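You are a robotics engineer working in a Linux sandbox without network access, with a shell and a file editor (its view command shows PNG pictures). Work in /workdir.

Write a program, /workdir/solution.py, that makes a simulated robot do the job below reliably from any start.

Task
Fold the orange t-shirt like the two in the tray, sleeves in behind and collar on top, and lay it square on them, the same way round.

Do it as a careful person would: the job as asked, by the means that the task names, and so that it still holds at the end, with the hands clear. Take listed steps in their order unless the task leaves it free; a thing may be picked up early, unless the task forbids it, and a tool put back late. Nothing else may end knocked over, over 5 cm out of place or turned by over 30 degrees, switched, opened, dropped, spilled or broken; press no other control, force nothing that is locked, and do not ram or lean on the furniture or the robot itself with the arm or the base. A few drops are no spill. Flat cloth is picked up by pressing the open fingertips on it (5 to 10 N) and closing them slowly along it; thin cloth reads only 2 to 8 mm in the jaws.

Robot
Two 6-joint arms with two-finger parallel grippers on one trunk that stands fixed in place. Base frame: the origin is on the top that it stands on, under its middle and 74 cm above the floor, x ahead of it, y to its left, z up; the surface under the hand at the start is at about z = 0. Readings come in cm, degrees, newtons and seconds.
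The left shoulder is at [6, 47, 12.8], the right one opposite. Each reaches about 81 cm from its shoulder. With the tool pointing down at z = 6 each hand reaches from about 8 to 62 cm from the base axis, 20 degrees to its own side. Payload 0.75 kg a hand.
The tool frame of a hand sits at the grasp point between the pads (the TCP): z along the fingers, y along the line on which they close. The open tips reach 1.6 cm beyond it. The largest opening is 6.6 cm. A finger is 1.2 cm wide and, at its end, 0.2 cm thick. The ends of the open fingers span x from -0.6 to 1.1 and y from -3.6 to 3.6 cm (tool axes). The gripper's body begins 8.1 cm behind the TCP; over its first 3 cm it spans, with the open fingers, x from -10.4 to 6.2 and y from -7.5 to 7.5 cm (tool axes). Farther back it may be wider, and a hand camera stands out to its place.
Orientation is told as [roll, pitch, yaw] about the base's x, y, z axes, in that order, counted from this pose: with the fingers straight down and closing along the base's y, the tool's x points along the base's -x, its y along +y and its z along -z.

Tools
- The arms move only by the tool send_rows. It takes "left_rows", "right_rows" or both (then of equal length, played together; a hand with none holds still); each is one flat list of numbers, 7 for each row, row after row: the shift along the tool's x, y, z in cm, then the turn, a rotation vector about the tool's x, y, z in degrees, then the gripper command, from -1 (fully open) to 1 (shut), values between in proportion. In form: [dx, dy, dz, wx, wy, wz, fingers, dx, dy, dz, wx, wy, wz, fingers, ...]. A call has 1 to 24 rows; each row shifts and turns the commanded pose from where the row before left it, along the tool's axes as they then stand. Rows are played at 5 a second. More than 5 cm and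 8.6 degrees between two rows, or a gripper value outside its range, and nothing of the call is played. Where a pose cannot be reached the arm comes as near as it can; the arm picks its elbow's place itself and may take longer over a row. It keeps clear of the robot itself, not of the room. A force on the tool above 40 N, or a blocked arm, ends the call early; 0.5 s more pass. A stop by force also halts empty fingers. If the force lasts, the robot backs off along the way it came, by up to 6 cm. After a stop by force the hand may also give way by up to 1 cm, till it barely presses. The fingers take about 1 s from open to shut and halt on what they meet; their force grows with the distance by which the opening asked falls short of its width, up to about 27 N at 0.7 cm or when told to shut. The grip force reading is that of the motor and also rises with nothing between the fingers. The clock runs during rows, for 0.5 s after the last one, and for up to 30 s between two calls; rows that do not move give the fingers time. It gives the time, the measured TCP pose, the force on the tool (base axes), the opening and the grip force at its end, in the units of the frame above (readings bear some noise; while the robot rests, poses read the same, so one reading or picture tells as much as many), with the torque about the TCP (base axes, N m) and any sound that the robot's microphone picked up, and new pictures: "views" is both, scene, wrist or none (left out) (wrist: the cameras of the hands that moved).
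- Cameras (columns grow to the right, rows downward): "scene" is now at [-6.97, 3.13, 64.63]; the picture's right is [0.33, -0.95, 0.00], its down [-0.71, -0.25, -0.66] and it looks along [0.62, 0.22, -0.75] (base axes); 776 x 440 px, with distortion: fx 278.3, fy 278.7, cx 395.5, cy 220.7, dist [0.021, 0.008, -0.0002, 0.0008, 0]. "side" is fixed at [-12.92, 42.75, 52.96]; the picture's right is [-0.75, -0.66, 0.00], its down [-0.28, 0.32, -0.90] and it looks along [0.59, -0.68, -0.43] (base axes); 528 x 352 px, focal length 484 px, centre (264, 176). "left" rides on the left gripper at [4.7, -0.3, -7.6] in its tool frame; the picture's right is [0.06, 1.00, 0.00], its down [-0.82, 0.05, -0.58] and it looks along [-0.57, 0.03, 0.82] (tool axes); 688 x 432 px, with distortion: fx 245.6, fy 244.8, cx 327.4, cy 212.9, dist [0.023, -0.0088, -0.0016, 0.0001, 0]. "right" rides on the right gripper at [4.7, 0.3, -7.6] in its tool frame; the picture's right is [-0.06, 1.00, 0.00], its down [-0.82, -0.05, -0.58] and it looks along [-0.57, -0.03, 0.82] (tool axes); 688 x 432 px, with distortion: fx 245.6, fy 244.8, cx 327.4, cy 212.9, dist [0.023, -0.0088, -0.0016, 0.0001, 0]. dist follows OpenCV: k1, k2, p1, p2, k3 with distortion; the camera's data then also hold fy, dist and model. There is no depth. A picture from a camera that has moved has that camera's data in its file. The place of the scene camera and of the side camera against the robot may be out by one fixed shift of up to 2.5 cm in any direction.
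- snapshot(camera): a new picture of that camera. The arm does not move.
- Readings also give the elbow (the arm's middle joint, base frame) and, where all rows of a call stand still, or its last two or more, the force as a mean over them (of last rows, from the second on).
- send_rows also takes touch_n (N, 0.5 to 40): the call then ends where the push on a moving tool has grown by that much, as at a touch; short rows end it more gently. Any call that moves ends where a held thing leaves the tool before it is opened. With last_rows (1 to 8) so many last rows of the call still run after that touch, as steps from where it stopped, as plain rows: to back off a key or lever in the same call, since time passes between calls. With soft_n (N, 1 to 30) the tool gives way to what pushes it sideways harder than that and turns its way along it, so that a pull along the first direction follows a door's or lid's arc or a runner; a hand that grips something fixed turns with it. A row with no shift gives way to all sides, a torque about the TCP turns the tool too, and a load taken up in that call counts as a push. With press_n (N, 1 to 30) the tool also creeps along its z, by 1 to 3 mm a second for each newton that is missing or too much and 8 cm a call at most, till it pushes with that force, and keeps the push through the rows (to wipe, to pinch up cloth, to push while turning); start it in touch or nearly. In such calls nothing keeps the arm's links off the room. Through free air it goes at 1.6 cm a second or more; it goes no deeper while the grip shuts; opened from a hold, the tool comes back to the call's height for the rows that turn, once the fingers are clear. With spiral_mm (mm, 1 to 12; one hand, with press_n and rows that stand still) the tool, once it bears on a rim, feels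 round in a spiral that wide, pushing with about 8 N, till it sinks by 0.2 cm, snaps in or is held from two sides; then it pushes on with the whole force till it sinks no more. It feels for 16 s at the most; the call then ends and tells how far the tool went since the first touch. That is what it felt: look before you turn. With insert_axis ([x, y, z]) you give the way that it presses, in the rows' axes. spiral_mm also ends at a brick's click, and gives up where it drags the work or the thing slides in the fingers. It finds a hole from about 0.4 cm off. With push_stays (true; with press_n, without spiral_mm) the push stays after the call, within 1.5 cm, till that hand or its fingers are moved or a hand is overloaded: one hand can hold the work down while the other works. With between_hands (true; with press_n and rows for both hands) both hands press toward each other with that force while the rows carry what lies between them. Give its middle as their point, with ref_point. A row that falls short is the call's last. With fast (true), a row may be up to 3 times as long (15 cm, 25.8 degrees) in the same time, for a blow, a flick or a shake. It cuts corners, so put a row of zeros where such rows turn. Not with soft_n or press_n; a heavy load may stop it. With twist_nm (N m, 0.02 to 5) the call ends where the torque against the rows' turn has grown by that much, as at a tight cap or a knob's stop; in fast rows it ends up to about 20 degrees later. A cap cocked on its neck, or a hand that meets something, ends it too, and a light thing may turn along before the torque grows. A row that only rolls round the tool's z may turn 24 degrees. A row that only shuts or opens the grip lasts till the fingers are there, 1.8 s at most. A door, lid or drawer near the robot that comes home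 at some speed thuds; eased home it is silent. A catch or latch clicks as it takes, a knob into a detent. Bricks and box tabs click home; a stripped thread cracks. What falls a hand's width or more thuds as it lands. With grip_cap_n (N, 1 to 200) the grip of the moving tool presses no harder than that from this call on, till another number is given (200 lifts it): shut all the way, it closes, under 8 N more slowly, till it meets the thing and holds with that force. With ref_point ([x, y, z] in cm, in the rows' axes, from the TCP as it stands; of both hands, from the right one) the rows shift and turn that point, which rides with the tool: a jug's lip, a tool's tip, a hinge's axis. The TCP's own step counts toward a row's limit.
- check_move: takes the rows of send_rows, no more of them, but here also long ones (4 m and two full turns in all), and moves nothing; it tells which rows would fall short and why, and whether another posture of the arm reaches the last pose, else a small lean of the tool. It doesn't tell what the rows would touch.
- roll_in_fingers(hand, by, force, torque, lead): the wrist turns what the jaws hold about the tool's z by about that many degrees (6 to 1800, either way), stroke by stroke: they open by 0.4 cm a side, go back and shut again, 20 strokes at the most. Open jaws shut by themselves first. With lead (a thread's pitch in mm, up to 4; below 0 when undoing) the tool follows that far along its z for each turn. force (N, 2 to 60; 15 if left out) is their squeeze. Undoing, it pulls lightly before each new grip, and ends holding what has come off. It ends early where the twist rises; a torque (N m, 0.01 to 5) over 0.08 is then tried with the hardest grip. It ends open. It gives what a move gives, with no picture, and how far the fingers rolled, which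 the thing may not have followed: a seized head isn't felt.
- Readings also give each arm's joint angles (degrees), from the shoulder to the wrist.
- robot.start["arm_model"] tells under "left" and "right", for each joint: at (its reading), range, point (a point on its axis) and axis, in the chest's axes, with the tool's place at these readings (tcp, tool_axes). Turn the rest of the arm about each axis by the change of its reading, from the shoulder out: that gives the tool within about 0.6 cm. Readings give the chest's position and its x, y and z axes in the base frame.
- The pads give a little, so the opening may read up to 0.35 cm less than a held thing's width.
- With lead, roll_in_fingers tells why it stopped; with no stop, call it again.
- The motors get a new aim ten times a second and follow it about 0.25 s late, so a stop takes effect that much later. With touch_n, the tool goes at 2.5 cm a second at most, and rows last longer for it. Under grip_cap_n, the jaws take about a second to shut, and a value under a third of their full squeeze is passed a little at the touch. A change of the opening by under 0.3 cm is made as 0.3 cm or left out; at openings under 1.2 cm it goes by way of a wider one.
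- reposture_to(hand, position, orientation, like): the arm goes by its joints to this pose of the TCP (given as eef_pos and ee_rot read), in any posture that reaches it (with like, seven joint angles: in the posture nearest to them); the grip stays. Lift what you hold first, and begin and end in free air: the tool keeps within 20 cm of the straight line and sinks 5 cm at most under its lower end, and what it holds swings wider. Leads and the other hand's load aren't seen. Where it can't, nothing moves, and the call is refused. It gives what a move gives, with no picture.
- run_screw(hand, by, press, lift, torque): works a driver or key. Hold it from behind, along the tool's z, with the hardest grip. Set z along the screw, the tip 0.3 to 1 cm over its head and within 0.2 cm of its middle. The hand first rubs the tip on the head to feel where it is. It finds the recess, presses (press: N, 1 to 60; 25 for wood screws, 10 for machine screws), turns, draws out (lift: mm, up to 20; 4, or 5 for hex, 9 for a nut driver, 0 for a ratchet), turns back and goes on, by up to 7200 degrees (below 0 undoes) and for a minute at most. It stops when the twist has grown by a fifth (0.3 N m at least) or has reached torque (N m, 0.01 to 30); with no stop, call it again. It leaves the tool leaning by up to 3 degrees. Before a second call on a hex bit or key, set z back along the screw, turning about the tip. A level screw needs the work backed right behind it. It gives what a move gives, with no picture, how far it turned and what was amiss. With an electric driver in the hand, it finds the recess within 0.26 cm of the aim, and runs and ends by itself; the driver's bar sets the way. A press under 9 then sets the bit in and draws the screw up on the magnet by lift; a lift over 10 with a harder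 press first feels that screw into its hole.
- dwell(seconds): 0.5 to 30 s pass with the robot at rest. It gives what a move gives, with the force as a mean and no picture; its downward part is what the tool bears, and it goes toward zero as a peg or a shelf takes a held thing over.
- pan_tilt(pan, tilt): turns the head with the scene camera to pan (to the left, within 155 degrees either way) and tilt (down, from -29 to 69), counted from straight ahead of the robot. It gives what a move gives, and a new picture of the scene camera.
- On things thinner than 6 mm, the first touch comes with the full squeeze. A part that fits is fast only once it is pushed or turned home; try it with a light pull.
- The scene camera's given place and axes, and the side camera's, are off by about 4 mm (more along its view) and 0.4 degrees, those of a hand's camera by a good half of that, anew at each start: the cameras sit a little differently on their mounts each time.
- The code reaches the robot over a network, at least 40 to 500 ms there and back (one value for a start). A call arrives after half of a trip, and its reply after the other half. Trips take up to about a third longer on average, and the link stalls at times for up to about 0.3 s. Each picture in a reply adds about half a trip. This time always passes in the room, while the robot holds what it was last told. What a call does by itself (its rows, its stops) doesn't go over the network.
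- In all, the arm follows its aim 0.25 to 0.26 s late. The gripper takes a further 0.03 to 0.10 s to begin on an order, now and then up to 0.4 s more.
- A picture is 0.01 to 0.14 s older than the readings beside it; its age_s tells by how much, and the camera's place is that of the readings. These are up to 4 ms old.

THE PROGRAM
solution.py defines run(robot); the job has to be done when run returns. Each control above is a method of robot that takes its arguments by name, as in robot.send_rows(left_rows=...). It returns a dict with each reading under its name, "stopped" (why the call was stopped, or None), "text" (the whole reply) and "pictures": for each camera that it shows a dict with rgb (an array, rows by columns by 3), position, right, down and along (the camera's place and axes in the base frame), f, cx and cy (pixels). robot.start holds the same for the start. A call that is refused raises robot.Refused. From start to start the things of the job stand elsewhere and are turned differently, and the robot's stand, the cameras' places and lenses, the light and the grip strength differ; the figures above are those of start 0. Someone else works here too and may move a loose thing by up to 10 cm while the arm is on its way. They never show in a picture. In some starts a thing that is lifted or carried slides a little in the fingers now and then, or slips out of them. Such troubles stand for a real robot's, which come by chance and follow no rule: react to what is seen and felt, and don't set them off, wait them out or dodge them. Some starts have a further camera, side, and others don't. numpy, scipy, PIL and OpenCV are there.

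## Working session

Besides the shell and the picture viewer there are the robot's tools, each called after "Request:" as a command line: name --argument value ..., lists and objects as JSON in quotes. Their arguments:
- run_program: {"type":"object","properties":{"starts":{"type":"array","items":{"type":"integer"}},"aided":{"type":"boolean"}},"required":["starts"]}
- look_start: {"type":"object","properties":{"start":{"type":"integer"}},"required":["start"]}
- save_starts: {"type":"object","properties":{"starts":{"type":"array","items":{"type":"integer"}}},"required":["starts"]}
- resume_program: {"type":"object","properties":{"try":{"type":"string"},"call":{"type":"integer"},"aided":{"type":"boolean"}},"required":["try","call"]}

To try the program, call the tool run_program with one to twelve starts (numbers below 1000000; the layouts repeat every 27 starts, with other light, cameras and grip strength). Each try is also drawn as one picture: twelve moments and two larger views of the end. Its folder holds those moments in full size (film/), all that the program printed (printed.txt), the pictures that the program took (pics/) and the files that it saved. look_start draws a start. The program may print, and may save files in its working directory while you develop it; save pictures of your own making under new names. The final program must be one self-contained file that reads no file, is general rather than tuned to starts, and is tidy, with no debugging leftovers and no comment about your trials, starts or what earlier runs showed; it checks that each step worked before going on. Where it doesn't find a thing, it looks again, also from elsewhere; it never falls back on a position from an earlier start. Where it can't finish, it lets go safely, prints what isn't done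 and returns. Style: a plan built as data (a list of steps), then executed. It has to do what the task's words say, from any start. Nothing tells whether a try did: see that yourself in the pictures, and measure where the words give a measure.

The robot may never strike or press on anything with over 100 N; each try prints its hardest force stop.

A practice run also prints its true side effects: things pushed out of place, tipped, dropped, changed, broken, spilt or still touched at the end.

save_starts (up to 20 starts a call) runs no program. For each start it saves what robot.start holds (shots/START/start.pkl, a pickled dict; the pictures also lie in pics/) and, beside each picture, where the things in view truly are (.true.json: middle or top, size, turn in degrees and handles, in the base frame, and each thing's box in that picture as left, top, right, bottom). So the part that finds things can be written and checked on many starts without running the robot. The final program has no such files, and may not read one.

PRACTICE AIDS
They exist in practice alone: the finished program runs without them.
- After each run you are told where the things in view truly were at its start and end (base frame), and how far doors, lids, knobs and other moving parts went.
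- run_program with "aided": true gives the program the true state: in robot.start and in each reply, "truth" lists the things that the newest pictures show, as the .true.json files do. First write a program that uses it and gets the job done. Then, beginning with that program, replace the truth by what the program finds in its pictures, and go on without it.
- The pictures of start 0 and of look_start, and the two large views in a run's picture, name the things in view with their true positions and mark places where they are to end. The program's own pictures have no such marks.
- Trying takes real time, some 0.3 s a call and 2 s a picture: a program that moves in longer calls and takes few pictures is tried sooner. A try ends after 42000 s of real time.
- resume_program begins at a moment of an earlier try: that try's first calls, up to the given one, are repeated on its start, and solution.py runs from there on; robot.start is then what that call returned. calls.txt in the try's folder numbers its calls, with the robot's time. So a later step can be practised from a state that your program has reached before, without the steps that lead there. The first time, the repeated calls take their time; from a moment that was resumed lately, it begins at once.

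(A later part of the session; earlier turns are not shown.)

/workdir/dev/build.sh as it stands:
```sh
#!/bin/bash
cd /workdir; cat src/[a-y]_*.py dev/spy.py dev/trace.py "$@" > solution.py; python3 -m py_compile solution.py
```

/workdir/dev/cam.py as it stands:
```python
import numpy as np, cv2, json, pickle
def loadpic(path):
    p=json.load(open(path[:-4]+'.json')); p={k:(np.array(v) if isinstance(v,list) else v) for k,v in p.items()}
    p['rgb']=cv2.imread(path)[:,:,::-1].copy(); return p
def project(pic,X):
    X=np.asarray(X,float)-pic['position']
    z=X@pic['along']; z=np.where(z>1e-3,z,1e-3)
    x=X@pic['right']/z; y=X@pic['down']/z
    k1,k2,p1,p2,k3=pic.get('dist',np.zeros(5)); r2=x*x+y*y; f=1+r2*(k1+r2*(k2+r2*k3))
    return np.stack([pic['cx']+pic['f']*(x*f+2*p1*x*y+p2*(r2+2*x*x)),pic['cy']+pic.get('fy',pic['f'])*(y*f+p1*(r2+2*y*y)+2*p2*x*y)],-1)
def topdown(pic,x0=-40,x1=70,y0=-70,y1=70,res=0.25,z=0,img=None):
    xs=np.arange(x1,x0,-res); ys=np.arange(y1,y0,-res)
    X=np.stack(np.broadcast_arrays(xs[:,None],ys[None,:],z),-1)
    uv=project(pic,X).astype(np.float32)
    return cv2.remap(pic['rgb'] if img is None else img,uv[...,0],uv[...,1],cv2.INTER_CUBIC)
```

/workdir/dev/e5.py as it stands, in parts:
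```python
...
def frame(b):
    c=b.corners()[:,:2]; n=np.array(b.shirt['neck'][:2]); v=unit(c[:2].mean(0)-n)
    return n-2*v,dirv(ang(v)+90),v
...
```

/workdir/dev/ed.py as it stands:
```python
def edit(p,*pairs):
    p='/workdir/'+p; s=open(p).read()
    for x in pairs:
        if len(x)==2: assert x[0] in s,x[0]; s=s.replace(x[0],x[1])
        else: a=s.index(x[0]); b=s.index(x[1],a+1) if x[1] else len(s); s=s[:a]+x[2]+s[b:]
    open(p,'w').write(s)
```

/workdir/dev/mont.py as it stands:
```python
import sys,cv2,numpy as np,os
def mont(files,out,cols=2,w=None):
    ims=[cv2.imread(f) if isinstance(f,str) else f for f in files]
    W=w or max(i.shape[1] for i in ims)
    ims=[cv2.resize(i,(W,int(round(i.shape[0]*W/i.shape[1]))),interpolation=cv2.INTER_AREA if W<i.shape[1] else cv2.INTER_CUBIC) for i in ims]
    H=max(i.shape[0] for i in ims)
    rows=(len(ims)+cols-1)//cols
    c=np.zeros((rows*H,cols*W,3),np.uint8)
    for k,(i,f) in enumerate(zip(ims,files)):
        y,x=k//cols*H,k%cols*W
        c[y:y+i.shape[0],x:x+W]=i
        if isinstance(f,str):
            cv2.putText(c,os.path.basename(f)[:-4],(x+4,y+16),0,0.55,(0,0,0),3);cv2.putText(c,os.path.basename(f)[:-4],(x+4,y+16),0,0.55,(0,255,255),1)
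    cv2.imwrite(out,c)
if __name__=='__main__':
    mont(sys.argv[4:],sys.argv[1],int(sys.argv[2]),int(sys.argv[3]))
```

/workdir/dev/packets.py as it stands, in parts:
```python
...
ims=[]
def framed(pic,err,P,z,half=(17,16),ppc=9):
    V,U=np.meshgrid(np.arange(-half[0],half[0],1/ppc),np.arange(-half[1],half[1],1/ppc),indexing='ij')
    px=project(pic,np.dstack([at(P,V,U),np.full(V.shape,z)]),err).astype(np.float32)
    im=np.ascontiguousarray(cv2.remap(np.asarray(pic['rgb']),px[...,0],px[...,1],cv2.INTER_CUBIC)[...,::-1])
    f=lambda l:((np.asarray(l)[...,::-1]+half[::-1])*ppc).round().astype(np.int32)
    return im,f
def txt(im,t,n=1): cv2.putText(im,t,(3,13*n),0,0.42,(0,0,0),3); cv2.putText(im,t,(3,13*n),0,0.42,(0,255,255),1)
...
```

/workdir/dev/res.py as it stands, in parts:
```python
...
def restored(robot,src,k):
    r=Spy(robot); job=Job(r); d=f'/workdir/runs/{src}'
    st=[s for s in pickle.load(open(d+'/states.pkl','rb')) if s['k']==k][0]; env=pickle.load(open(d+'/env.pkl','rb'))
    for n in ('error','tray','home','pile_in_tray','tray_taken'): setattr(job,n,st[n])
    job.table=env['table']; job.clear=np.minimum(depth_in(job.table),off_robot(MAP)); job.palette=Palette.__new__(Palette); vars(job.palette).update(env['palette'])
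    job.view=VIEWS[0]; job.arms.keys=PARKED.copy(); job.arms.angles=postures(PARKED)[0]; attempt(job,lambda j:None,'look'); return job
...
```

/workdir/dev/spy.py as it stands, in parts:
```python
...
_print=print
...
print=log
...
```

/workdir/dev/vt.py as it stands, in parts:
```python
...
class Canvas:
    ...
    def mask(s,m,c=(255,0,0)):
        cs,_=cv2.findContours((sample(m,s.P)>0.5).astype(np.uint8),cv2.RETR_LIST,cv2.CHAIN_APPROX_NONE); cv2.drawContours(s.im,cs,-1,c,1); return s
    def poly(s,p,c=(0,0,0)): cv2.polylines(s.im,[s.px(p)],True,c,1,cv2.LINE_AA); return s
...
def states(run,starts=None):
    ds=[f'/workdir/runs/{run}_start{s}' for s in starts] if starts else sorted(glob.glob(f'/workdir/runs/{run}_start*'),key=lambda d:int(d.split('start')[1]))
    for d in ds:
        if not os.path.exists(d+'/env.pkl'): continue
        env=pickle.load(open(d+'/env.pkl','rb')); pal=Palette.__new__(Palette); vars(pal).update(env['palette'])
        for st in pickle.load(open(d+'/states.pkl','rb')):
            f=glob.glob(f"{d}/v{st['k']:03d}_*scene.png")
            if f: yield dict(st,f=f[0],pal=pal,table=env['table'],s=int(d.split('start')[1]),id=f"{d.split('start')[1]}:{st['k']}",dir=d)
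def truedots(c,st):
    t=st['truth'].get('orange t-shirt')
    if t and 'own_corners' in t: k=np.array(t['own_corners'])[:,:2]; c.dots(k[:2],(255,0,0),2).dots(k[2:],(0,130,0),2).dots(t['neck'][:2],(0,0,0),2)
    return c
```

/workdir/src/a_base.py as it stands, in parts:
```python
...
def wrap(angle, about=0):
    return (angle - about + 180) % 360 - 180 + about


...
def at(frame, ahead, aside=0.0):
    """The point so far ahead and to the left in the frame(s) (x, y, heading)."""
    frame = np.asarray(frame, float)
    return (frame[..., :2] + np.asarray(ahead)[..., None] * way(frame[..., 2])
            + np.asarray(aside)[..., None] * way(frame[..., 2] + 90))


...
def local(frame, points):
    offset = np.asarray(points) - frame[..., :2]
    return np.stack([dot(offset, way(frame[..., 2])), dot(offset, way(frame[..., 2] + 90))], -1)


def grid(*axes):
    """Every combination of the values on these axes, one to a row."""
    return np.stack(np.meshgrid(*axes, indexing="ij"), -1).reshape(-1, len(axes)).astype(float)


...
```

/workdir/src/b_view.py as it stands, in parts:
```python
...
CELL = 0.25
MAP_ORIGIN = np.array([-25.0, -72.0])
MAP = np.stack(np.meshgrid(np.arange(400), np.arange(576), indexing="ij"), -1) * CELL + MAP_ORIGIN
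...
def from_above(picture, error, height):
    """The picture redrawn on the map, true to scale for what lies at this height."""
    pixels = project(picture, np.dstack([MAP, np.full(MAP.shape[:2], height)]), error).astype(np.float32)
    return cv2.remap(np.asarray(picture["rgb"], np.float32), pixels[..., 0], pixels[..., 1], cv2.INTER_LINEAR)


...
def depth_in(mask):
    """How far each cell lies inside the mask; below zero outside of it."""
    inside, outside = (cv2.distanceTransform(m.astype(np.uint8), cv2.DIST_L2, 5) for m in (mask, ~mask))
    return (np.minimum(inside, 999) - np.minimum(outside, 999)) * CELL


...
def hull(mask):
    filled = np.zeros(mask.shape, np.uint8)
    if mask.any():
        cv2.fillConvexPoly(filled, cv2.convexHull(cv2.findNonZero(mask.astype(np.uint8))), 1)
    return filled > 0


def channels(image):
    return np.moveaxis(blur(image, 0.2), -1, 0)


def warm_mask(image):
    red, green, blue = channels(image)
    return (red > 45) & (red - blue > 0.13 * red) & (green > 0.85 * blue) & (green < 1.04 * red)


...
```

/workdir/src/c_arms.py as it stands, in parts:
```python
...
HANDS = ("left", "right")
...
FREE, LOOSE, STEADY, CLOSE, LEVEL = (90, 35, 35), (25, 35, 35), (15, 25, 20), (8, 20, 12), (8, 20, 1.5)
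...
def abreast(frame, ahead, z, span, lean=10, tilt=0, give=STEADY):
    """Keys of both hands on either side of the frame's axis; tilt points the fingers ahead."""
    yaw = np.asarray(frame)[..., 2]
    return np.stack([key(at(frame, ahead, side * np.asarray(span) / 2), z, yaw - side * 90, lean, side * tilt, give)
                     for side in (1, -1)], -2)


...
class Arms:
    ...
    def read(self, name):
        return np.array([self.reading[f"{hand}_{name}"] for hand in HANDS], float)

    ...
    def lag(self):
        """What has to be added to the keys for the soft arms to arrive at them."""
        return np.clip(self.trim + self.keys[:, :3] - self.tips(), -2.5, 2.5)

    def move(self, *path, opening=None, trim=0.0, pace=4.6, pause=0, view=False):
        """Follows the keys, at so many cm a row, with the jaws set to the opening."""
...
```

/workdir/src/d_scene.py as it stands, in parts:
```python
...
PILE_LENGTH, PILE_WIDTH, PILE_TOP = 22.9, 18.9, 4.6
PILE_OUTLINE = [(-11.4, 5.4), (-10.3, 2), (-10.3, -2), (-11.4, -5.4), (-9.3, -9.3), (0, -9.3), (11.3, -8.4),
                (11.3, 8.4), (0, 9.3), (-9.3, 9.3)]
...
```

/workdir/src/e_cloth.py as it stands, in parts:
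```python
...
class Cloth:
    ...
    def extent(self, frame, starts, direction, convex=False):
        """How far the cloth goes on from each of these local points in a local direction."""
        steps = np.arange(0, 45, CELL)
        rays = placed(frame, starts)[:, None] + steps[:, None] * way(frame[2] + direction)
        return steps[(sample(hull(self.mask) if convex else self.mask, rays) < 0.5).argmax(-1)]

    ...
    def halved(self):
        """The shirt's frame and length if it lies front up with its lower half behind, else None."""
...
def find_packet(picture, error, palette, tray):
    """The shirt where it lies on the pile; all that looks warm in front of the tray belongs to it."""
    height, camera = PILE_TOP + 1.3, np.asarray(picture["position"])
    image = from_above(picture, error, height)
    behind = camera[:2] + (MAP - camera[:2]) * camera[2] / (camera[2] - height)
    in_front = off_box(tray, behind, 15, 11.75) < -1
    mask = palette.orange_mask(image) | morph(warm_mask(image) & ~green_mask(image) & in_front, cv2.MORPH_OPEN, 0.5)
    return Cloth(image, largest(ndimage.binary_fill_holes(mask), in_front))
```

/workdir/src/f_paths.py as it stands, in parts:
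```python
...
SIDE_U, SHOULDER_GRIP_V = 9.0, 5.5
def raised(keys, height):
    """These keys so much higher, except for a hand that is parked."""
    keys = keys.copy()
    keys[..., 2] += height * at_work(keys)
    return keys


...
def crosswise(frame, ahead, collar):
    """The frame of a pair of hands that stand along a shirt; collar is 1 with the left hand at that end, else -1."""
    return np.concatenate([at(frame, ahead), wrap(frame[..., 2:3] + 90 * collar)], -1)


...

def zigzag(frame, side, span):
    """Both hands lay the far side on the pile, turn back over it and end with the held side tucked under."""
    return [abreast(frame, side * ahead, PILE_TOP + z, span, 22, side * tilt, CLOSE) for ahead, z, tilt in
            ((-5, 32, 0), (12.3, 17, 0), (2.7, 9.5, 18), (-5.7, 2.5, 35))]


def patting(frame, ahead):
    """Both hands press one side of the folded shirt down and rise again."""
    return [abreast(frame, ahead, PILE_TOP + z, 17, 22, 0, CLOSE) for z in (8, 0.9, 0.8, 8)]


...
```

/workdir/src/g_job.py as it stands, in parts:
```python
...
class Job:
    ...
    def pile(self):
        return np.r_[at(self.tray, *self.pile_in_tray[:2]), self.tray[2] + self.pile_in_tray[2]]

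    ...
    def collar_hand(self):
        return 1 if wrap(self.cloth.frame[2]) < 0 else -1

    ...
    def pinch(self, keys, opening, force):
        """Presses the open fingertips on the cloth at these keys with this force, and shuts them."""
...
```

View /workdir/tmp/m.png

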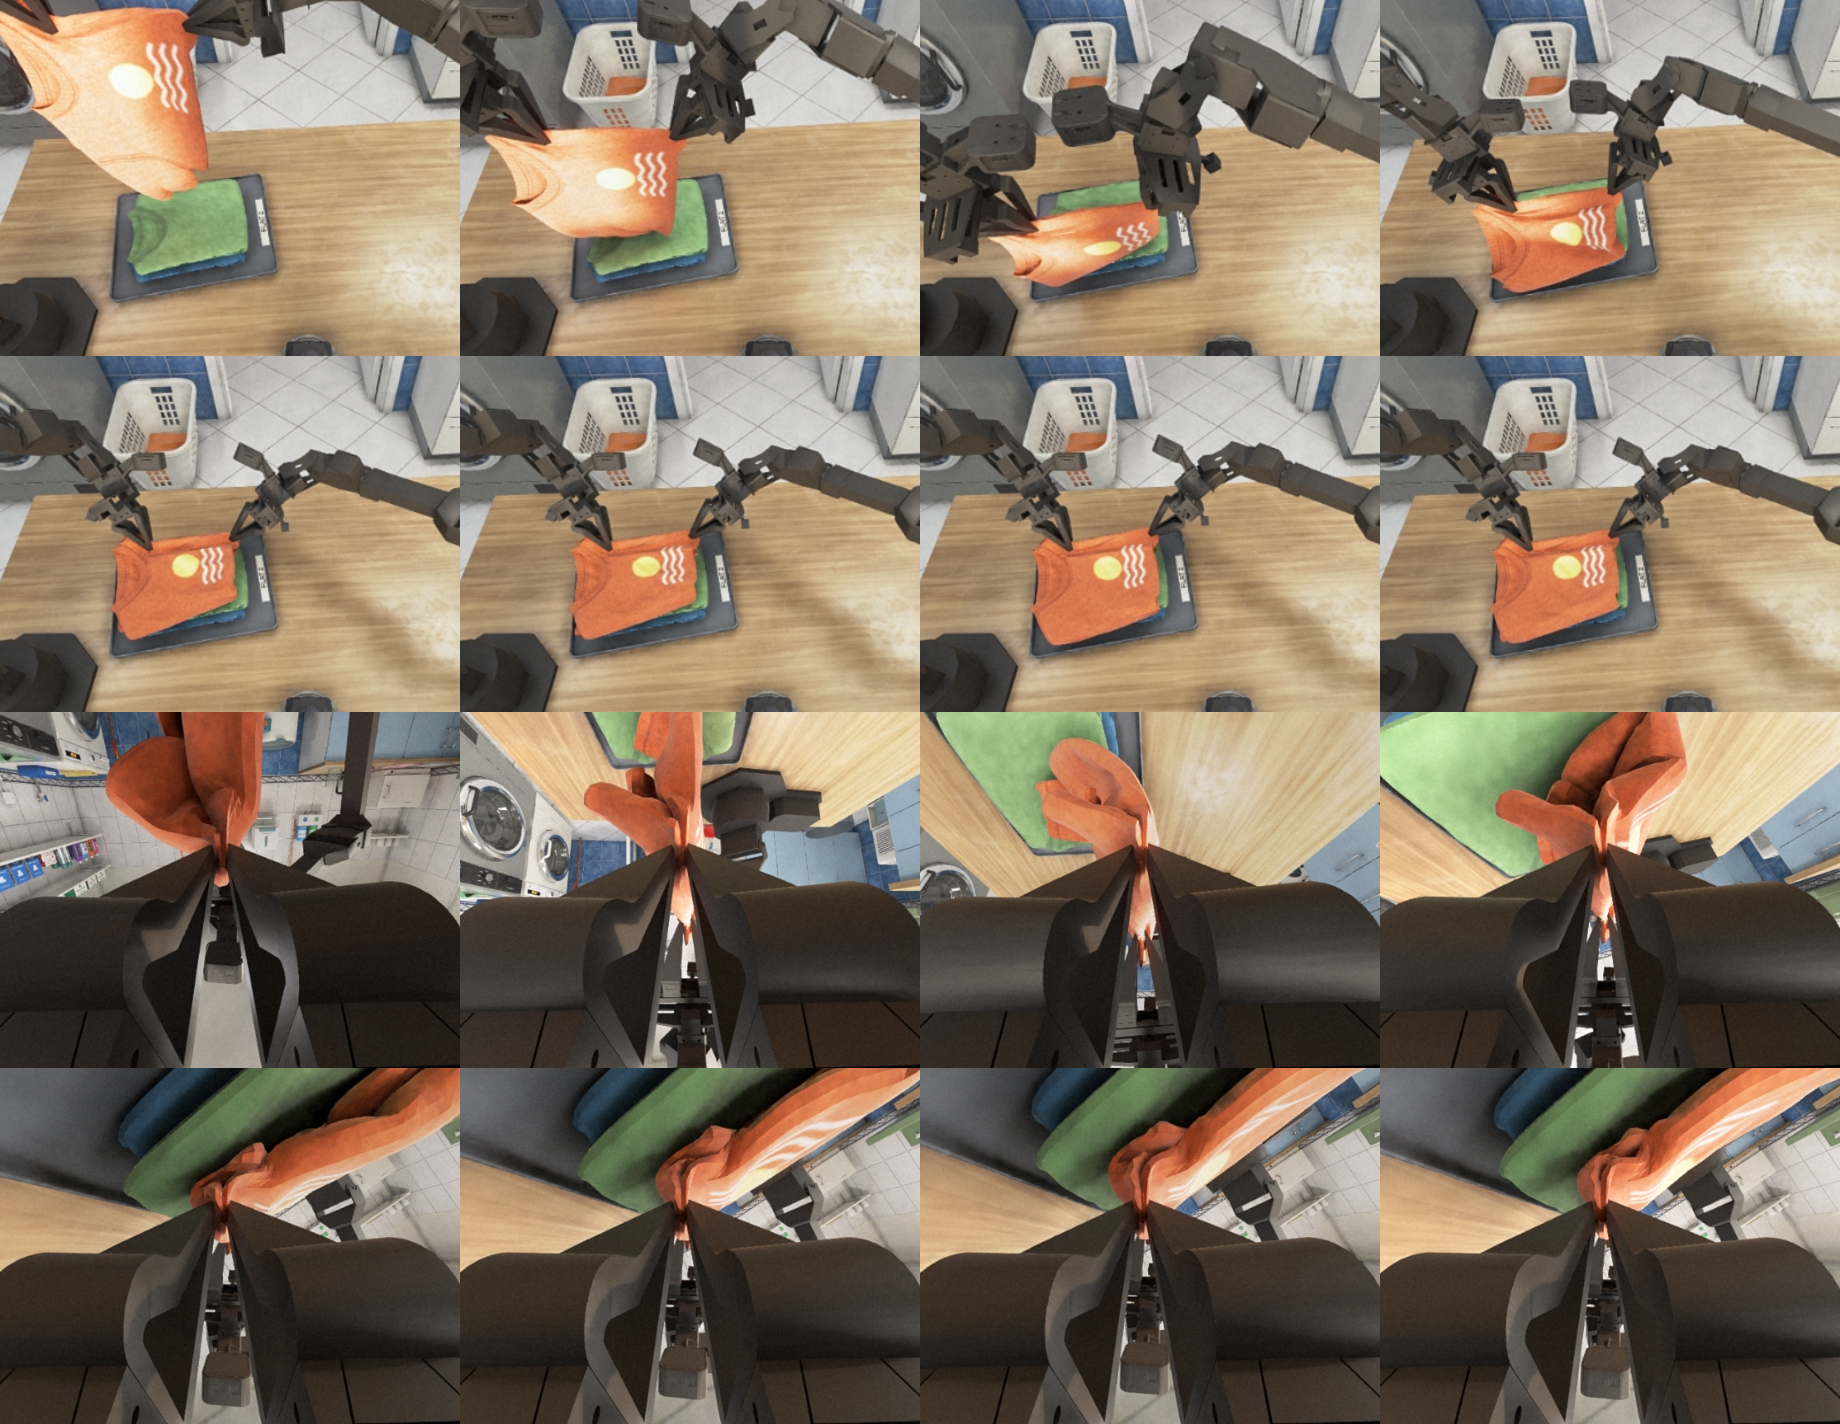

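```bash
cd /workdir && python3 - <<'E'
exec(open('dev/ed.py').read())
edit('src/f_paths.py',('def zigzag(','def patting(','''def zigzag(frame, side, span, aim=(0, 0, 0)):
    """Both hands lay the far side on the pile, turn back over it and end with the held side tucked under.

    The aim shifts the far side ahead and to the left, and turns it about the middle of its fold.
    """
    keys = []
    for ahead, z, tilt, share in ((-5, 32, 0, 1), (12.3, 17, 0, 0.8), (2.7, 9.5, 18, 0.35), (-6.5, 2.5, 35, 0)):
        fold = at(frame, side * PILE_WIDTH / 2 + share * aim[0], share * aim[1])
        fold = np.concatenate([fold, frame[..., 2:] + share * aim[2]], -1)
        keys.append(abreast(fold, side * (ahead - PILE_WIDTH / 2), PILE_TOP + z, span, 22, side * tilt, CLOSE))
    return keys


'''))
edit('src/e_cloth.py',('PILE_TOP + 1.3,','PILE_TOP + 1.7,'))
E
cat > tmp/x.py <<'E'
def measure(job,side,collar):
    c=find_packet(job.arms.reading['pictures']['scene'],job.error,job.palette,job.tray); P=job.pile(); f=side*collar
    far=c.extent(P,grid((-6,1,8),[0]),90*f,True); held=c.extent(P,grid((-6,1,8),[0]),-90*f,True)
    top=c.extent(P,grid([0],(6*f,-5*f)),180,True); fold=c.extent(P,grid([0],(6*f,-5*f)),0,True)
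    o=job.robot.truth['orange t-shirt']
    return f"far {far} held {held} top {top} fold {fold} z {o['top_z']}"
def run(robot):
    job=restored(robot,'028_start39',38); self=job
    (shirt, length), collar = self.cloth.halved(), self.collar_hand()
    span = length - 2.4 - SHOULDER_GRIP_V
    pair = crosswise(shirt, SHOULDER_GRIP_V + span / 2, collar)
    over = crosswise(self.pile(), SHOULDER_GRIP_V + (span - length) / 2+0.8, collar)
    side=-1
    grips = abreast(pair, -side * 9.3, 0, span, 22, 0, LEVEL)
    self.pinch(grips, (6.4, 4.5)[::collar], 16)
    K=lambda a,z,t=0: abreast(over, side * a, PILE_TOP + z, span+.3, 22, side * t, CLOSE)
    self.arms.move(abreast(pair, -side * 3, 10, span, 22, 0, CLOSE), abreast(pair, 0, 33, span, 22, 0, CLOSE))
    lift=[]
    for du,dv,dt,ds in ((0,0,0,.3),(0,3,0,.3),(0,0,15,.3),(0,2,15,.3),(-3,2,15,.3),(0,2,15,1.3),(0,0,0,1.3)):
        keys=zigzag(over,side,span+ds,(side*du,-collar*dv,dt*side*collar))
        self.arms.move(*lift,raised(keys[0],2),pause=2); lift=[K(2,14),K(2,26)]
        self.arms.move(*keys,trim=self.arms.lag()*(0,0,.5),pace=2.5,view=True)
        _print(du,dv,dt,ds,measure(job,side,collar))
E
dev/build.sh dev/res.py tmp/x.py
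cat > dev/lays.py <<'E'
# usage: lays.py RUN SRC K pattern
import sys; sys.path.insert(0,'/workdir/dev')
from packets import *
d=glob.glob(f'/workdir/runs/{sys.argv[1]}_start*')[0]; st=pickle.load(open(d+'/states.pkl','rb'))[0]
g=st['truth']['folded green t-shirt']; P=np.r_[g['centre'][:2],g['yaw']-90]; ims=[]
for f in sorted(glob.glob(d+'/v*scene.png'))[int(sys.argv[2]):]:
    im,px=framed(loadpic(f),st['error'],P,6.3,ppc=7); cv2.polylines(im,[px(PILE_OUTLINE)],True,(255,255,255),1); txt(im,os.path.basename(f)[:4]); ims.append(im)
mont(ims,'/workdir/tmp/m.png',8)
E
```

```text
(no output)
```

Request:
resume_program --try "runs/028_start39" --call 38 --aided true

```text
start 39: the program ran to its end; ended at 173 s after 19 calls; force stops 0; side effects: wash tray was pushed out of place; wash tee is still touched; picture: runs/031_start39/film.png
truly, at the start (base frame, cm): orange t-shirt middle [37.8, -5.2, 3.4], its own corners (two of the hem, then the upper outer ends) [[41.3, -1.5, 0.1], [38.7, -7.7, 0.1], [37.2, -14.6, 0.1], [36.9, 2.7, 0.1]], the middle of its top edge [37.9, -8.5, 6.2], 18% lying open; folded green t-shirt middle [30.9, 37.5, 3.5], turned 89.0 degrees; folded blue t-shirt middle [29.9, 37.6, 1.4], turned 87.0 degrees; ironing tray middle [31.6, 37.0, 0.7], turned 88.0 degrees
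truly, at the end (base frame, cm): orange t-shirt middle [25.0, 23.4, 6.1], its own corners (two of the hem, then the upper outer ends) [[19.0, 32.7, 4.7], [27.6, 29.9, 6.2], [22.7, 25.2, 6.0], [28.3, 28.5, 4.6]], the middle of its top edge [24.1, 34.5, 5.7], 26% lying open; folded green t-shirt middle [26.0, 23.1, 3.5], turned 13.0 degrees; folded blue t-shirt middle [24.9, 24.1, 1.4], turned 10.0 degrees; ironing tray middle [25.7, 22.3, 0.7], turned 11.0 degrees
0 0 0 0.3 far [12.   10.75  9.5 ] held [10.25  9.25  8.5 ] top [13.5  13.75] fold [ 9.75 11.25] z 10.4
0 3 0 0.3 far [11.   10.5   9.25] held [10.25  9.75  9.  ] top [12.   13.25] fold [11.25 11.25] z 9.9
0 0 15 0.3 far [10.25 11.   11.25] held [10.25  9.5   9.  ] top [12.75 13.5 ] fold [10.75 11.25] z 9.6
0 2 15 0.3 far [10.   10.5  10.75] held [10.   9.5  9. ] top [11.5 13. ] fold [12.5  11.25] z 9.2
-3 2 15 0.3 far [8.25 8.25 8.  ] held [9.75 9.5  9.  ] top [11.  12.5] fold [13.5 11.5] z 9.7
0 2 15 1.3 far [ 9.5  10.25 10.5 ] held [10.   9.5  9. ] top [11.5 13. ] fold [13.  11.5] z 9.3
0 0 0 1.3 far [11.5  11.25 10.25] held [9.75 9.   8.25] top [13.25 13.5 ] fold [10.   11.25] z 9.2
```

```bash
cd /workdir; python3 dev/lays.py 031 2
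```

```text
(no output)
```

View /workdir/tmp/m.png

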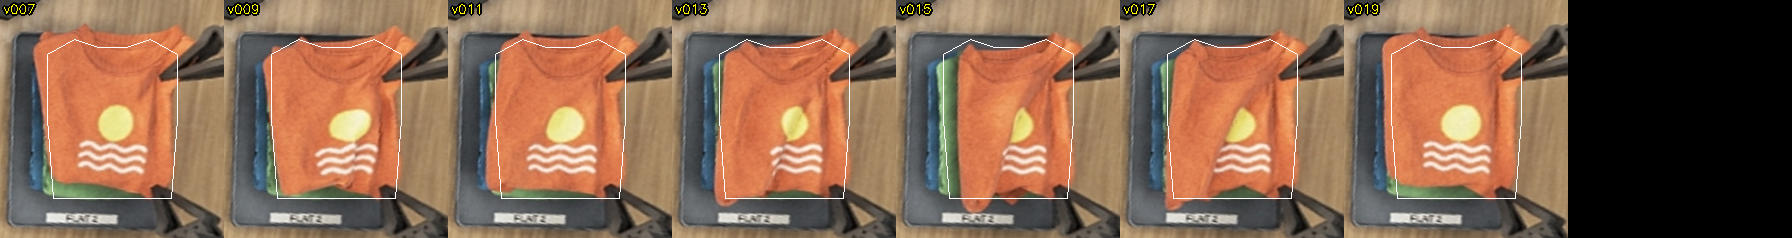

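```bash
cd /workdir && cat > dev/hauls.py <<'E'
exec(open('/workdir/dev/vt.py').read())
np.set_printoptions(precision=1,suppress=True,sign=' ',floatmode='fixed',linewidth=200)
def tips(r):
    return np.array([np.array(r[h+'_eef_pos'])-1.6*Rotation.from_euler('xyz',r[h+'_ee_rot'],degrees=True).as_matrix()[:,2] for h in HANDS])
fr=lambda t,n:np.r_[t[n]['centre'][:2],t[n]['yaw']-90]
def rel(t):
    T=fr(t,'ironing tray'); return np.array([np.r_[local(T,fr(t,n)[:2]),wrap(fr(t,n)[2]-T[2])] for n in ('folded green t-shirt','folded blue t-shirt')])
for st in states(sys.argv[1]):
    if st['act'] in('draw_tray','return_tray','make_room'):
        rec=[x for x in pickle.load(open(st['dir']+'/rec.pkl','rb')) if st['k0']<x[0]<=st['k'] and 'shut' in x[1]]
        if rec:
            tp=tips(rec[0][2]); h=tp[:,2].argmin(); T=fr(prev['truth'],'ironing tray'); T2=fr(st['truth'],'ironing tray')
            print(f"{st['id']:7s}",st['act'][:4],'P' if st.get('on_pile') else ' ',h,'grip',local(T,tp[h,:2]),'before',rel(prev['truth'])[0,:2],'green d',(rel(st['truth'])-rel(prev['truth']))[0],'blue d',(rel(st['truth'])-rel(prev['truth']))[1,:2],'seen err',local(T2,st['tray'][:2]),'home',T2-st['home'] if st['act']=='return_tray' else '')
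    prev=st
E
python3 dev/hauls.py 028; grep -B4 -A3 'moved' runs/028_start18/log.txt | cut -c1-150 | head -20
```

```text
14:35   draw   0 grip [  0.1 -11.6] before [-0.7  0.5] green d [-0.0 -0.0  0.0] blue d [ 0.7  0.3] seen err [ 0.0  0.1] home 
14:54   make P 0 grip [ 14.7   0.0] before [-0.7  0.5] green d [-0.0 -0.1  0.0] blue d [-0.7 -0.2] seen err [-0.1  0.2] home 
15:35   draw   0 grip [ -0.0 -11.6] before [-0.7  0.4] green d [-0.1  0.0 -1.0] blue d [-0.2 -1.2] seen err [-0.2 -0.2] home 
15:55   make P 0 grip [-0.3 11.2] before [-0.7  0.4] green d [ 0.0 -1.3  1.0] blue d [ 0.3 -0.4] seen err [-0.2 -0.1] home 
17:65   draw   0 grip [  0.2 -11.7] before [ 1.8 -0.2] green d [ 0.1  0.3 -1.0] blue d [-0.2 -0.6] seen err [-0.1  0.1] home 
17:92   make P 0 grip [  0.0  11.5] before [ 1.9 -0.6] green d [-0.0 -0.3  0.0] blue d [ 0.1  0.4] seen err [-0.2 -0.0] home 
20:46   draw   0 grip [ -0.3 -11.4] before [-0.7  0.5] green d [-0.0 -0.0  1.0] blue d [-0.2 -1.0] seen err [-0.2 -0.1] home 
20:67   retu P 0 grip [-0.3 11.5] before [-0.7  0.5] green d [-0.2 -1.3 -2.0] blue d [ 0.0 -0.5] seen err [-0.2  0.1] home [-0.1 -0.3 -3.3]
23:48   draw   0 grip [  0.2 -11.6] before [-0.7  0.4] green d [ 0.1  0.0 -1.0] blue d [ 0.2 -0.2] seen err [ 0.0 -0.0] home 
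23:55   draw   0 grip [15.0 -0.4] before [-0.6  0.4] green d [-0.2 -0.0  0.0] blue d [-0.5 -0.8] seen err [-0.0 -0.1] home 
23:77   make P 0 grip [  0.3  11.4] before [-0.8  0.4] green d [-0.1 -1.1 -1.0] blue d [ 0.2 -0.1] seen err [ 0.0  0.0] home 
31:41   draw   0 grip [ -0.3 -11.7] before [-0.6  0.5] green d [-0.1 -0.0  1.0] blue d [ 0.6  0.3] seen err [ 0.2  0.3] home 
31:61   make P 0 grip [ 14.8   0.1] before [-0.8  0.5] green d [ 0.0 -0.1 -1.0] blue d [-0.7 -0.4] seen err [-0.3  0.2] home 
35:35   draw   0 grip [ -0.0 -11.6] before [-0.7  0.4] green d [ 0.0  0.1  0.0] blue d [ 0.4 -0.2] seen err [ 0.1  0.1] home 
35:54   make P 0 grip [14.9 -0.2] before [-0.7  0.5] green d [-0.0 -0.1  1.0] blue d [-0.5  0.4] seen err [-0.2  0.1] home 
37:53   draw   0 grip [  0.2 -11.7] before [-0.6  0.4] green d [-0.1  0.1  1.0] blue d [-0.4 -0.3] seen err [-0.1 -0.0] home 
37:60   draw   0 grip [14.8 -0.2] before [-0.7  0.5] green d [ 0.0 -0.1 -1.0] blue d [ 0.2  0.9] seen err [-0.1 -0.2] home 
37:79   make P 0 grip [  0.4  11.4] before [-0.6  0.4] green d [-0.2 -0.5  0.0] blue d [ 0.1 -0.8] seen err [-0.2 -0.0] home 
37:87   make P 0 grip [-0.1 11.5] before [-0.7 -0.0] green d [ 0.0  0.0  0.0] blue d [ 0.3 -0.5] seen err [-0.1  0.1] home 
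39:38   draw   0 grip [  0.1 -11.4] before [-0.7  0.5] green d [-0.0 -0.0  1.0] blue d [-0.2 -1.0] seen err [-0.2 -0.0] home 
39:58   retu P 0 grip [  0.0  11.5] before [-0.7  0.4] green d [-0.1 -0.9  0.0] blue d [ 0.1 -0.2] seen err [ 0.0  0.1] home [-1.1  0.4 -8.9]
69 attempt.look t=212.5
   area 975 frame [45.8, -2.4, 171.9] hem None flat None halved None tray [46.8, 38.4, -17.8] laid False flaws [31.5, -3.2, 14.6, 10.8, 2.9, 1.2]
>>> open_out
70 hang_by_two.pinch t=216.7 cpu=0.7 |l 39.4,13.1,3.5 F3 w3.97 |r 28.2,-16.4,3.7 F2 w4.0
Setback while trying to open the shirt out until its hem shows: the shirt seems to have been moved
71 let_go.release t=218.0 |l 39.4,13.1,3.4 F3 w3.97 |r 28.2,-16.3,3.6 F4 w4.0
72 let_go.release t=219.5 |l 39.0,13.4,10.2 F-5 w3.97 |r 27.7,-16.7,10.9 F-3 w4.0
73 attempt.look t=222.2
--
82 attempt.look t=247.3
   area 1003 frame [44.2, -5.9, 165.3] hem [[5.6, 15.6], [9.3, -16.3]] flat None halved None tray [46.8, 38.4, -17.8] laid False flaws [31.5, 2.2, 8.8
>>> spread
83 hang_by_two.pinch t=251.4 cpu=0.6 |l 7.0,13.9,3.4 F3 w3.97 |r 10.7,-14.8,3.7 F3 w3.97
Setback while trying to spread the shirt, front up: the shirt seems to have been moved
84 let_go.release t=252.7 |l 7.0,13.9,3.3 F5 w3.97 |r 10.7,-14.8,3.5 F4 w3.97
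85 let_go.release t=254.2 |l 6.9,14.2,10.7 F-4 w3.97 |r 10.4,-15.3,11.0 F-5 w3.97
86 attempt.look t=256.9
```

```bash
cd /workdir && cat > tmp/y.py <<'E'
exec(open('/workdir/dev/vt.py').read())
ims=[]
for st in states('028',[18,11,17]):
    if st['id'] in ('18:11','18:42','18:51','18:69','11:32','11:92','17:40','17:49'):
        c=Canvas(from_above(loadpic(st['f']),st['error'],.7),0,70,-34,40,6,st['id']).poly(st['edge'],(255,0,0)).mask(st['table'],(0,255,0)); ims.append(truedots(c,st).im)
mont(ims,'tmp/m.png',4)
E
python3 tmp/y.py; grep -h 'area' runs/028_start{18,11}/log.txt | sed 's/.*flaws//' | tr '\n' ' '; sed -n '15,62p' runs/028_start17/log.txt | cut -c1-170 | grep -v area
```

```text
       [8.0, -3.5, 2.0, 6.1, -0.5, 2.3]  [8.5, -4.0, 7.0, 6.8, 1.0, -0.2]  [7.5, -1.5, 5.5, 10.8, 2.2, 1.8]  [9.8, -2.2, 4.2, 10.8, 2.1, 1.1]  [31.5, -3.2, 14.6, 10.8, 2.9, 1.2]  [31.5, -2.8, 14.1, 10.8, 2.9, 1.2]  [31.5, 2.2, 8.8, 7.0, 3.6, 3.6]  [8.8, 2.2, 16.1, 7.6, 3.8, 4.1]  [17.0, 1.0, 0.4, 8.9, 7.1, 8.4]        [1.0, -2.2, 2.0, 0.4, 0.4, 2.2]  [0.2, -2.2, 2.7, -0.6, 2.0, 2.1]  [-0.2, -1.8, 3.2, -0.5, 2.2, 2.1]  [-0.2, -1.0, 3.2, -0.4, 2.2, 2.2]  [-0.5, -1.2, 3.2, -0.4, 2.8, 2.1]    [-0.5, 0.2, 0.5, -0.4, 0.5, -0.3]  [31.5, -34.0, -0.5, 9.2, 0.5, -1.2] >>> spread
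12 hang_by_two.pinch t=33.0 |l 33.4,18.5,18.0 F-3 w3.98 |r 11.4,-1.4,17.8 F-4 w4.0
13 hang_by_two.pinch t=36.2 |l 36.0,11.5,3.9 F4 w3.98 |r 7.0,10.2,3.4 F4 w4.0
14 hang_by_two.pinch t=37.5 |l 35.8,11.6,0.2 F15 w4.03 |r 7.0,10.3,0.2 F8 w4.03
15 hang_by_two.pinch t=38.5 |l 35.8,11.6,0.2 F15 w4.03 |r 7.0,10.3,0.2 F11 w4.03
16 pinch.shut t=44.2 |l 35.9,11.6,0.1 F10 w0.39 |r 7.0,10.4,0.1 F8 w0.29
17 spread.hang_by_two t=47.7 |l 20.5,8.4,37.2 F-1 w0.39 |r 10.0,-9.1,36.6 F-5 w0.26
18 spread.hang_by_two t=51.1 |l 11.6,10.3,50.5 F3 w0.39 |r 12.3,-17.1,49.5 F9 w0.23
19 spread.hang_by_two t=55.1 |l 18.6,10.0,32.4 F6 w0.36 |r 19.0,-17.5,31.8 F4 w0.23
20 spread.hang_by_two t=58.9 |l 57.7,9.7,1.7 F1 w0.36 |r 57.6,-17.4,1.2 F1 w0.23
21 hang_by_two.release t=60.2 |l 57.8,9.7,1.6 F2 w2.96 |r 57.8,-17.3,1.1 F2 w3.04
22 hang_by_two.release t=61.7 |l 60.8,9.9,7.6 F-3 w2.96 |r 60.9,-17.7,7.5 F-3 w3.04
23 attempt.look t=64.8
>>> spread
24 hang_by_two.pinch t=68.9 cpu=0.6 |l 48.6,19.9,20.3 F-4 w3.95 |r 31.7,-1.9,19.9 F-7 w4.03
25 hang_by_two.pinch t=72.2 |l 60.4,9.5,3.9 F3 w3.95 |r 34.7,17.0,3.1 F2 w4.03
26 hang_by_two.pinch t=73.3 |l 60.9,9.7,-0.6 F3 w3.95 |r 34.8,17.2,1.1 F8 w4.03
27 hang_by_two.pinch t=74.3 |l 61.1,9.7,-0.9 F5 w3.95 |r 34.8,17.3,1.1 F10 w4.06
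28 hang_by_two.pinch t=75.3 |l 61.4,9.6,-1.1 F6 w3.95 |r 34.8,17.3,1.1 F12 w4.06
29 hang_by_two.pinch t=76.2 |l 61.6,9.6,-1.3 F8 w3.98 |r 34.8,17.3,1.1 F11 w4.06
30 hang_by_two.pinch t=77.1 |l 61.6,9.5,-1.3 F8 w3.95 |r 34.8,17.3,1.1 F11 w4.06
31 hang_by_two.pinch t=78.0 |l 61.7,9.5,-1.4 F9 w3.95 |r 34.8,17.3,1.1 F10 w4.06
32 pinch.shut t=79.5 |l 61.7,9.4,-1.5 F8 w0.26 |r 34.8,17.5,1.1 F12 w0.34
33 spread.hang_by_two t=83.1 |l 57.8,5.2,16.8 F1 w0.23 |r 34.9,8.9,16.6 F-2 w0.0 !! stopped in row 11 (right hand): the held thing left the tool; the commanded pose is no
Setback while trying to spread the shirt, front up: stopped in row 11 (right hand): the held thing left the tool; the commanded pose is now the measured one
34 attempt.let_go t=84.7 |l 57.8,5.2,16.8 F1 w0.23 |r 34.9,8.9,16.7 F3 w4.0
35 attempt.let_go t=87.8 |l 57.8,5.2,16.8 F-0 w0.23
36 let_go.trail t=92.9 |l 14.2,18.9,52.6 F-6 w0.21
37 let_go.trail t=97.0 |l 37.0,-19.8,2.0 F1 w0.21
38 trail.release t=98.3 |l 37.2,-20.0,2.1 F1 w4.0
39 trail.release t=99.7 |l 38.1,-21.6,7.7 F-4 w4.0
40 attempt.look t=103.6
>>> open_out
41 hang_by_two.pinch t=107.7 cpu=0.6 |l 28.4,6.8,4.3 F4 w4.0 |r 41.9,-23.9,4.2 F3 w4.0
42 hang_by_two.pinch t=108.8 |l 28.4,6.8,0.2 F10 w4.03 |r 42.1,-23.7,0.4 F16 w4.03
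43 pinch.shut t=110.3 |l 28.2,6.4,0.2 F8 w0.36 |r 42.1,-23.7,0.2 F11 w0.23
44 open_out.hang_by_two t=114.7 |l 47.8,8.9,49.7 F6 w0.34 |r 48.7,-25.5,49.1 F4 w0.21
45 open_out.hang_by_two t=118.3 |l 45.4,9.2,31.7 F-1 w0.34 |r 46.0,-25.4,30.3 F6 w0.18
46 open_out.hang_by_two t=121.8 |l 8.5,8.8,1.0 F0 w0.34 |r 8.3,-24.4,1.7 F3 w0.18
47 hang_by_two.release t=123.1 |l 8.4,8.8,0.9 F-0 w3.04 |r 8.2,-24.6,1.6 F2 w2.99
48 hang_by_two.release t=124.7 |l 5.5,9.3,9.1 F-5 w3.04 |r 5.2,-25.2,9.6 F-6 w2.99
49 attempt.look t=127.6
>>> fold_half
50 fold_half.pinch t=133.6 cpu=1.2 |l 9.6,-5.9,3.8 F4 w4.03 |r 36.7,-8.6,3.7 F3 w3.98
```

View /workdir/tmp/m.png

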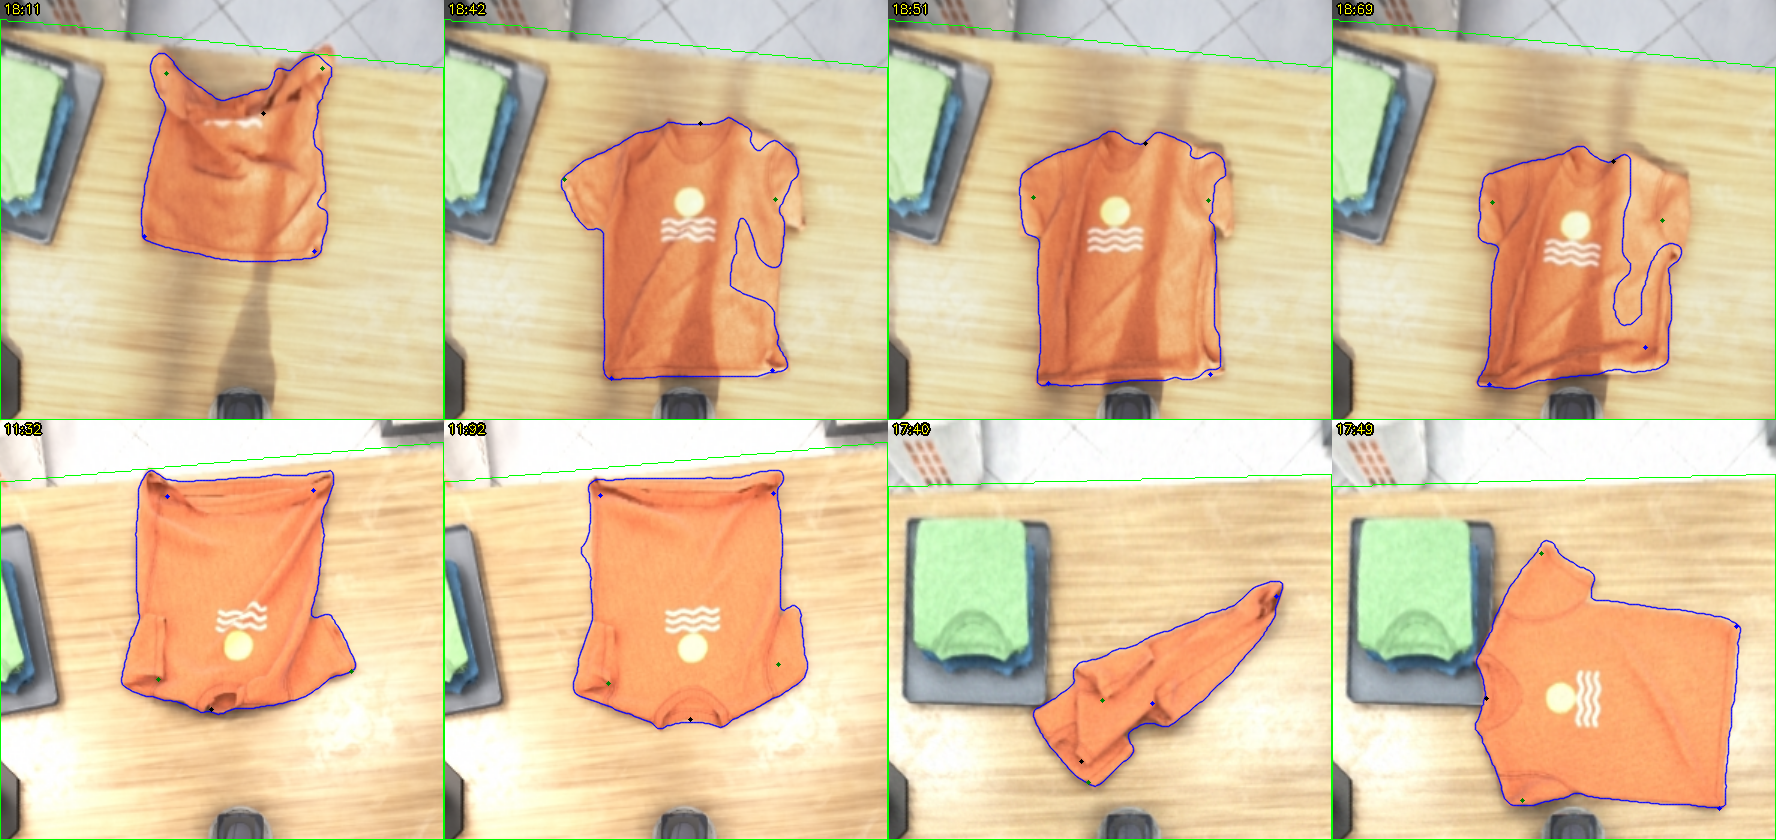

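```bash
cd /workdir && cat > tmp/y.py <<'E'
exec(open('/workdir/dev/vt.py').read())
import matplotlib; matplotlib.use('Agg'); import matplotlib.pyplot as plt
fig,ax=plt.subplots(2,4,figsize=(18,9)); k=0
for st in list(states('028',[18,11,17,14])):
    if st['id'] in ('18:69','11:92','17:49','14:20'):
        im=from_above(loadpic(st['f']),st['error'],.7); r,g,b=channels(im)
        m=np.zeros(MAP.shape[:2],np.uint8); cv2.fillPoly(m,[((st['edge']-MAP_ORIGIN)/CELL).astype(np.int32)[:,::-1]],1); h=hull(m>0)
        w=(depth_in(st['table'])>3)&(depth_in(h)<-6)&warm_mask(im); c=(depth_in(h)>1.5) if st['s']==18 else depth_in(m>0)>1
        for j,(x,y) in enumerate(((g,r),(g,b))):
            ax[j,k].plot(x[w][::9],y[w][::9],'k.',ms=1); ax[j,k].plot(x[c][::3],y[c][::3],'r.',ms=1); ax[j,k].set_xlim(60,256); ax[j,k].set_ylim(40+60*(1-j),256)
        ax[0,k].plot(st['pal'].greens,st['pal'].reds,'b'); ax[0,k].set_title(st['id']); k+=1
plt.tight_layout(); plt.savefig('tmp/m.png',dpi=85)
E
python3 tmp/y.py
```

```text
Traceback (most recent call last):
  File "/workdir/tmp/y.py", line 2, in <module>
    import matplotlib; matplotlib.use('Agg'); import matplotlib.pyplot as plt
    ^^^^^^^^^^^^^^^^^
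ModuleNotFoundError: No module named 'matplotlib'
```

View /workdir/tmp/m.png

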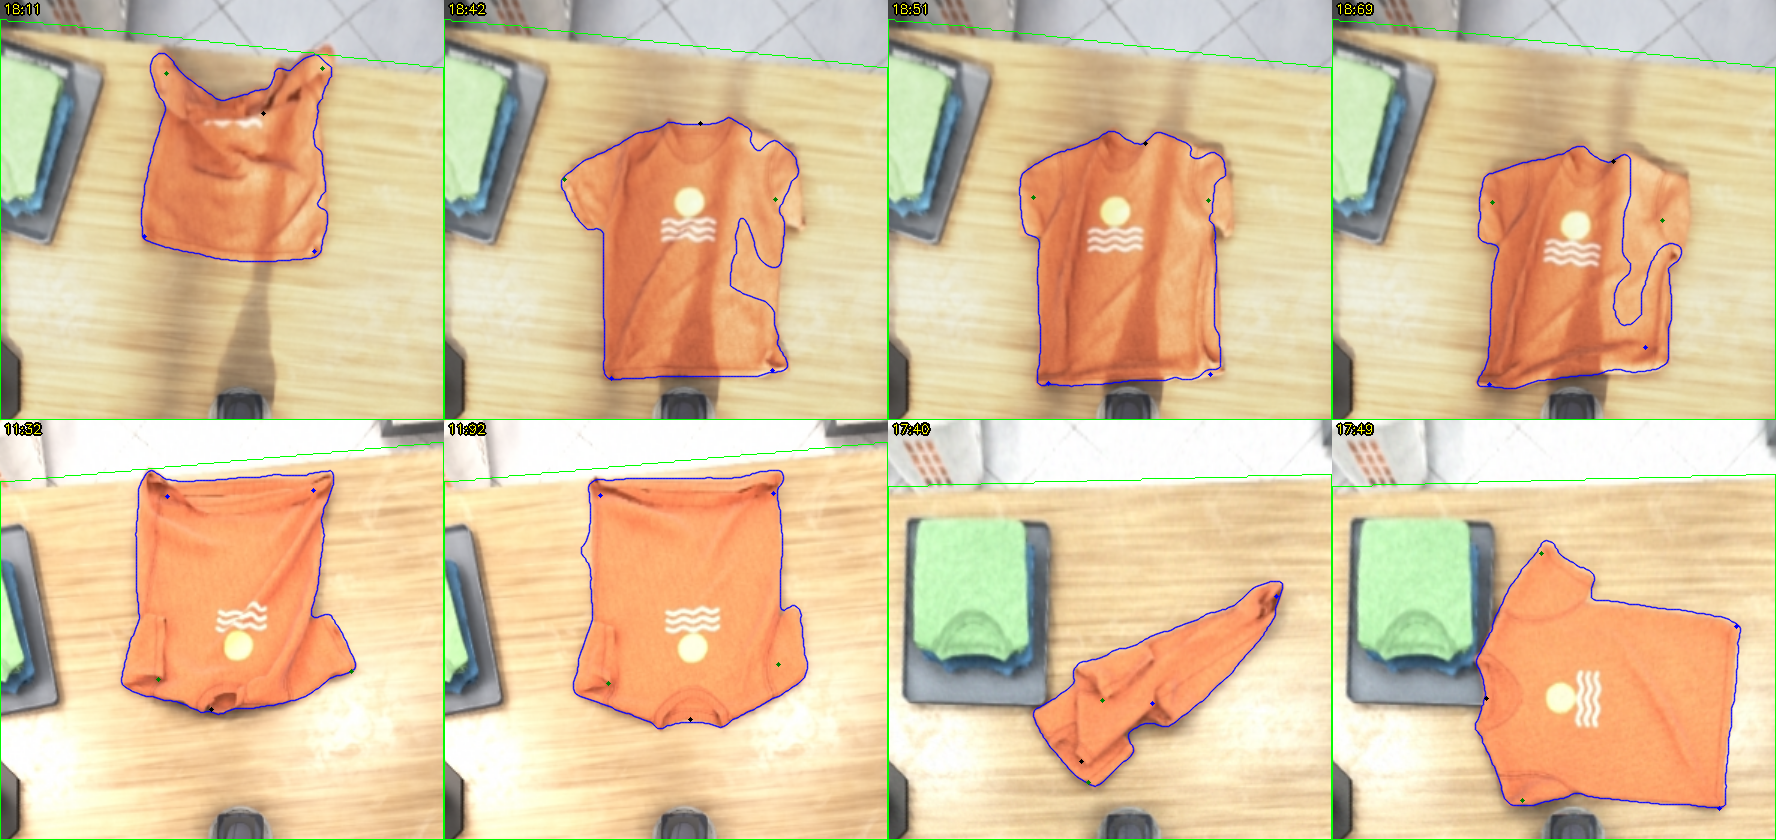

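```bash
cd /workdir && cat > tmp/y.py <<'E'
exec(open('/workdir/dev/vt.py').read())
ims=[];ims2=[]
for st in list(states('028',[18,11,17,14,35,29])):
    if st['id'] in ('18:69','11:92','17:49','14:20','35:20','29:96'):
        im=from_above(loadpic(st['f']),st['error'],.7); r,g,b=channels(im)
        m=np.zeros(MAP.shape[:2],np.uint8); cv2.fillPoly(m,[((st['edge']-MAP_ORIGIN)/CELL).astype(np.int32)[:,::-1]],1); h=hull(m>0)
        w=(depth_in(st['table'])>3)&(depth_in(h)<-6)&warm_mask(im); c=(depth_in(h)>1.5) if st['s']==18 else depth_in(m>0)>1
        for L,(x,y) in ((ims,(g,r)),(ims2,(g,b))):
            o=np.full((312,312,3),255,np.uint8); f=lambda v:np.clip((v-50)*1.5,0,311).astype(int)
            o[311-f(y[w][::3]),f(x[w][::3])]=0; o[311-f(y[c][::2]),f(x[c][::2])]=(0,0,255)
            if y is r: cv2.polylines(o,[np.c_[f(st['pal'].greens),311-f(st['pal'].reds)].astype(np.int32)],False,(255,150,0),1)
            cv2.putText(o,st['id']+f" {np.percentile(r,99.5):.0f}",(150,300),0,.5,(0,0,0)); L.append(o)
mont(ims+ims2,'tmp/m.png',6)
E
python3 tmp/y.py
```

```text
(no output)
```

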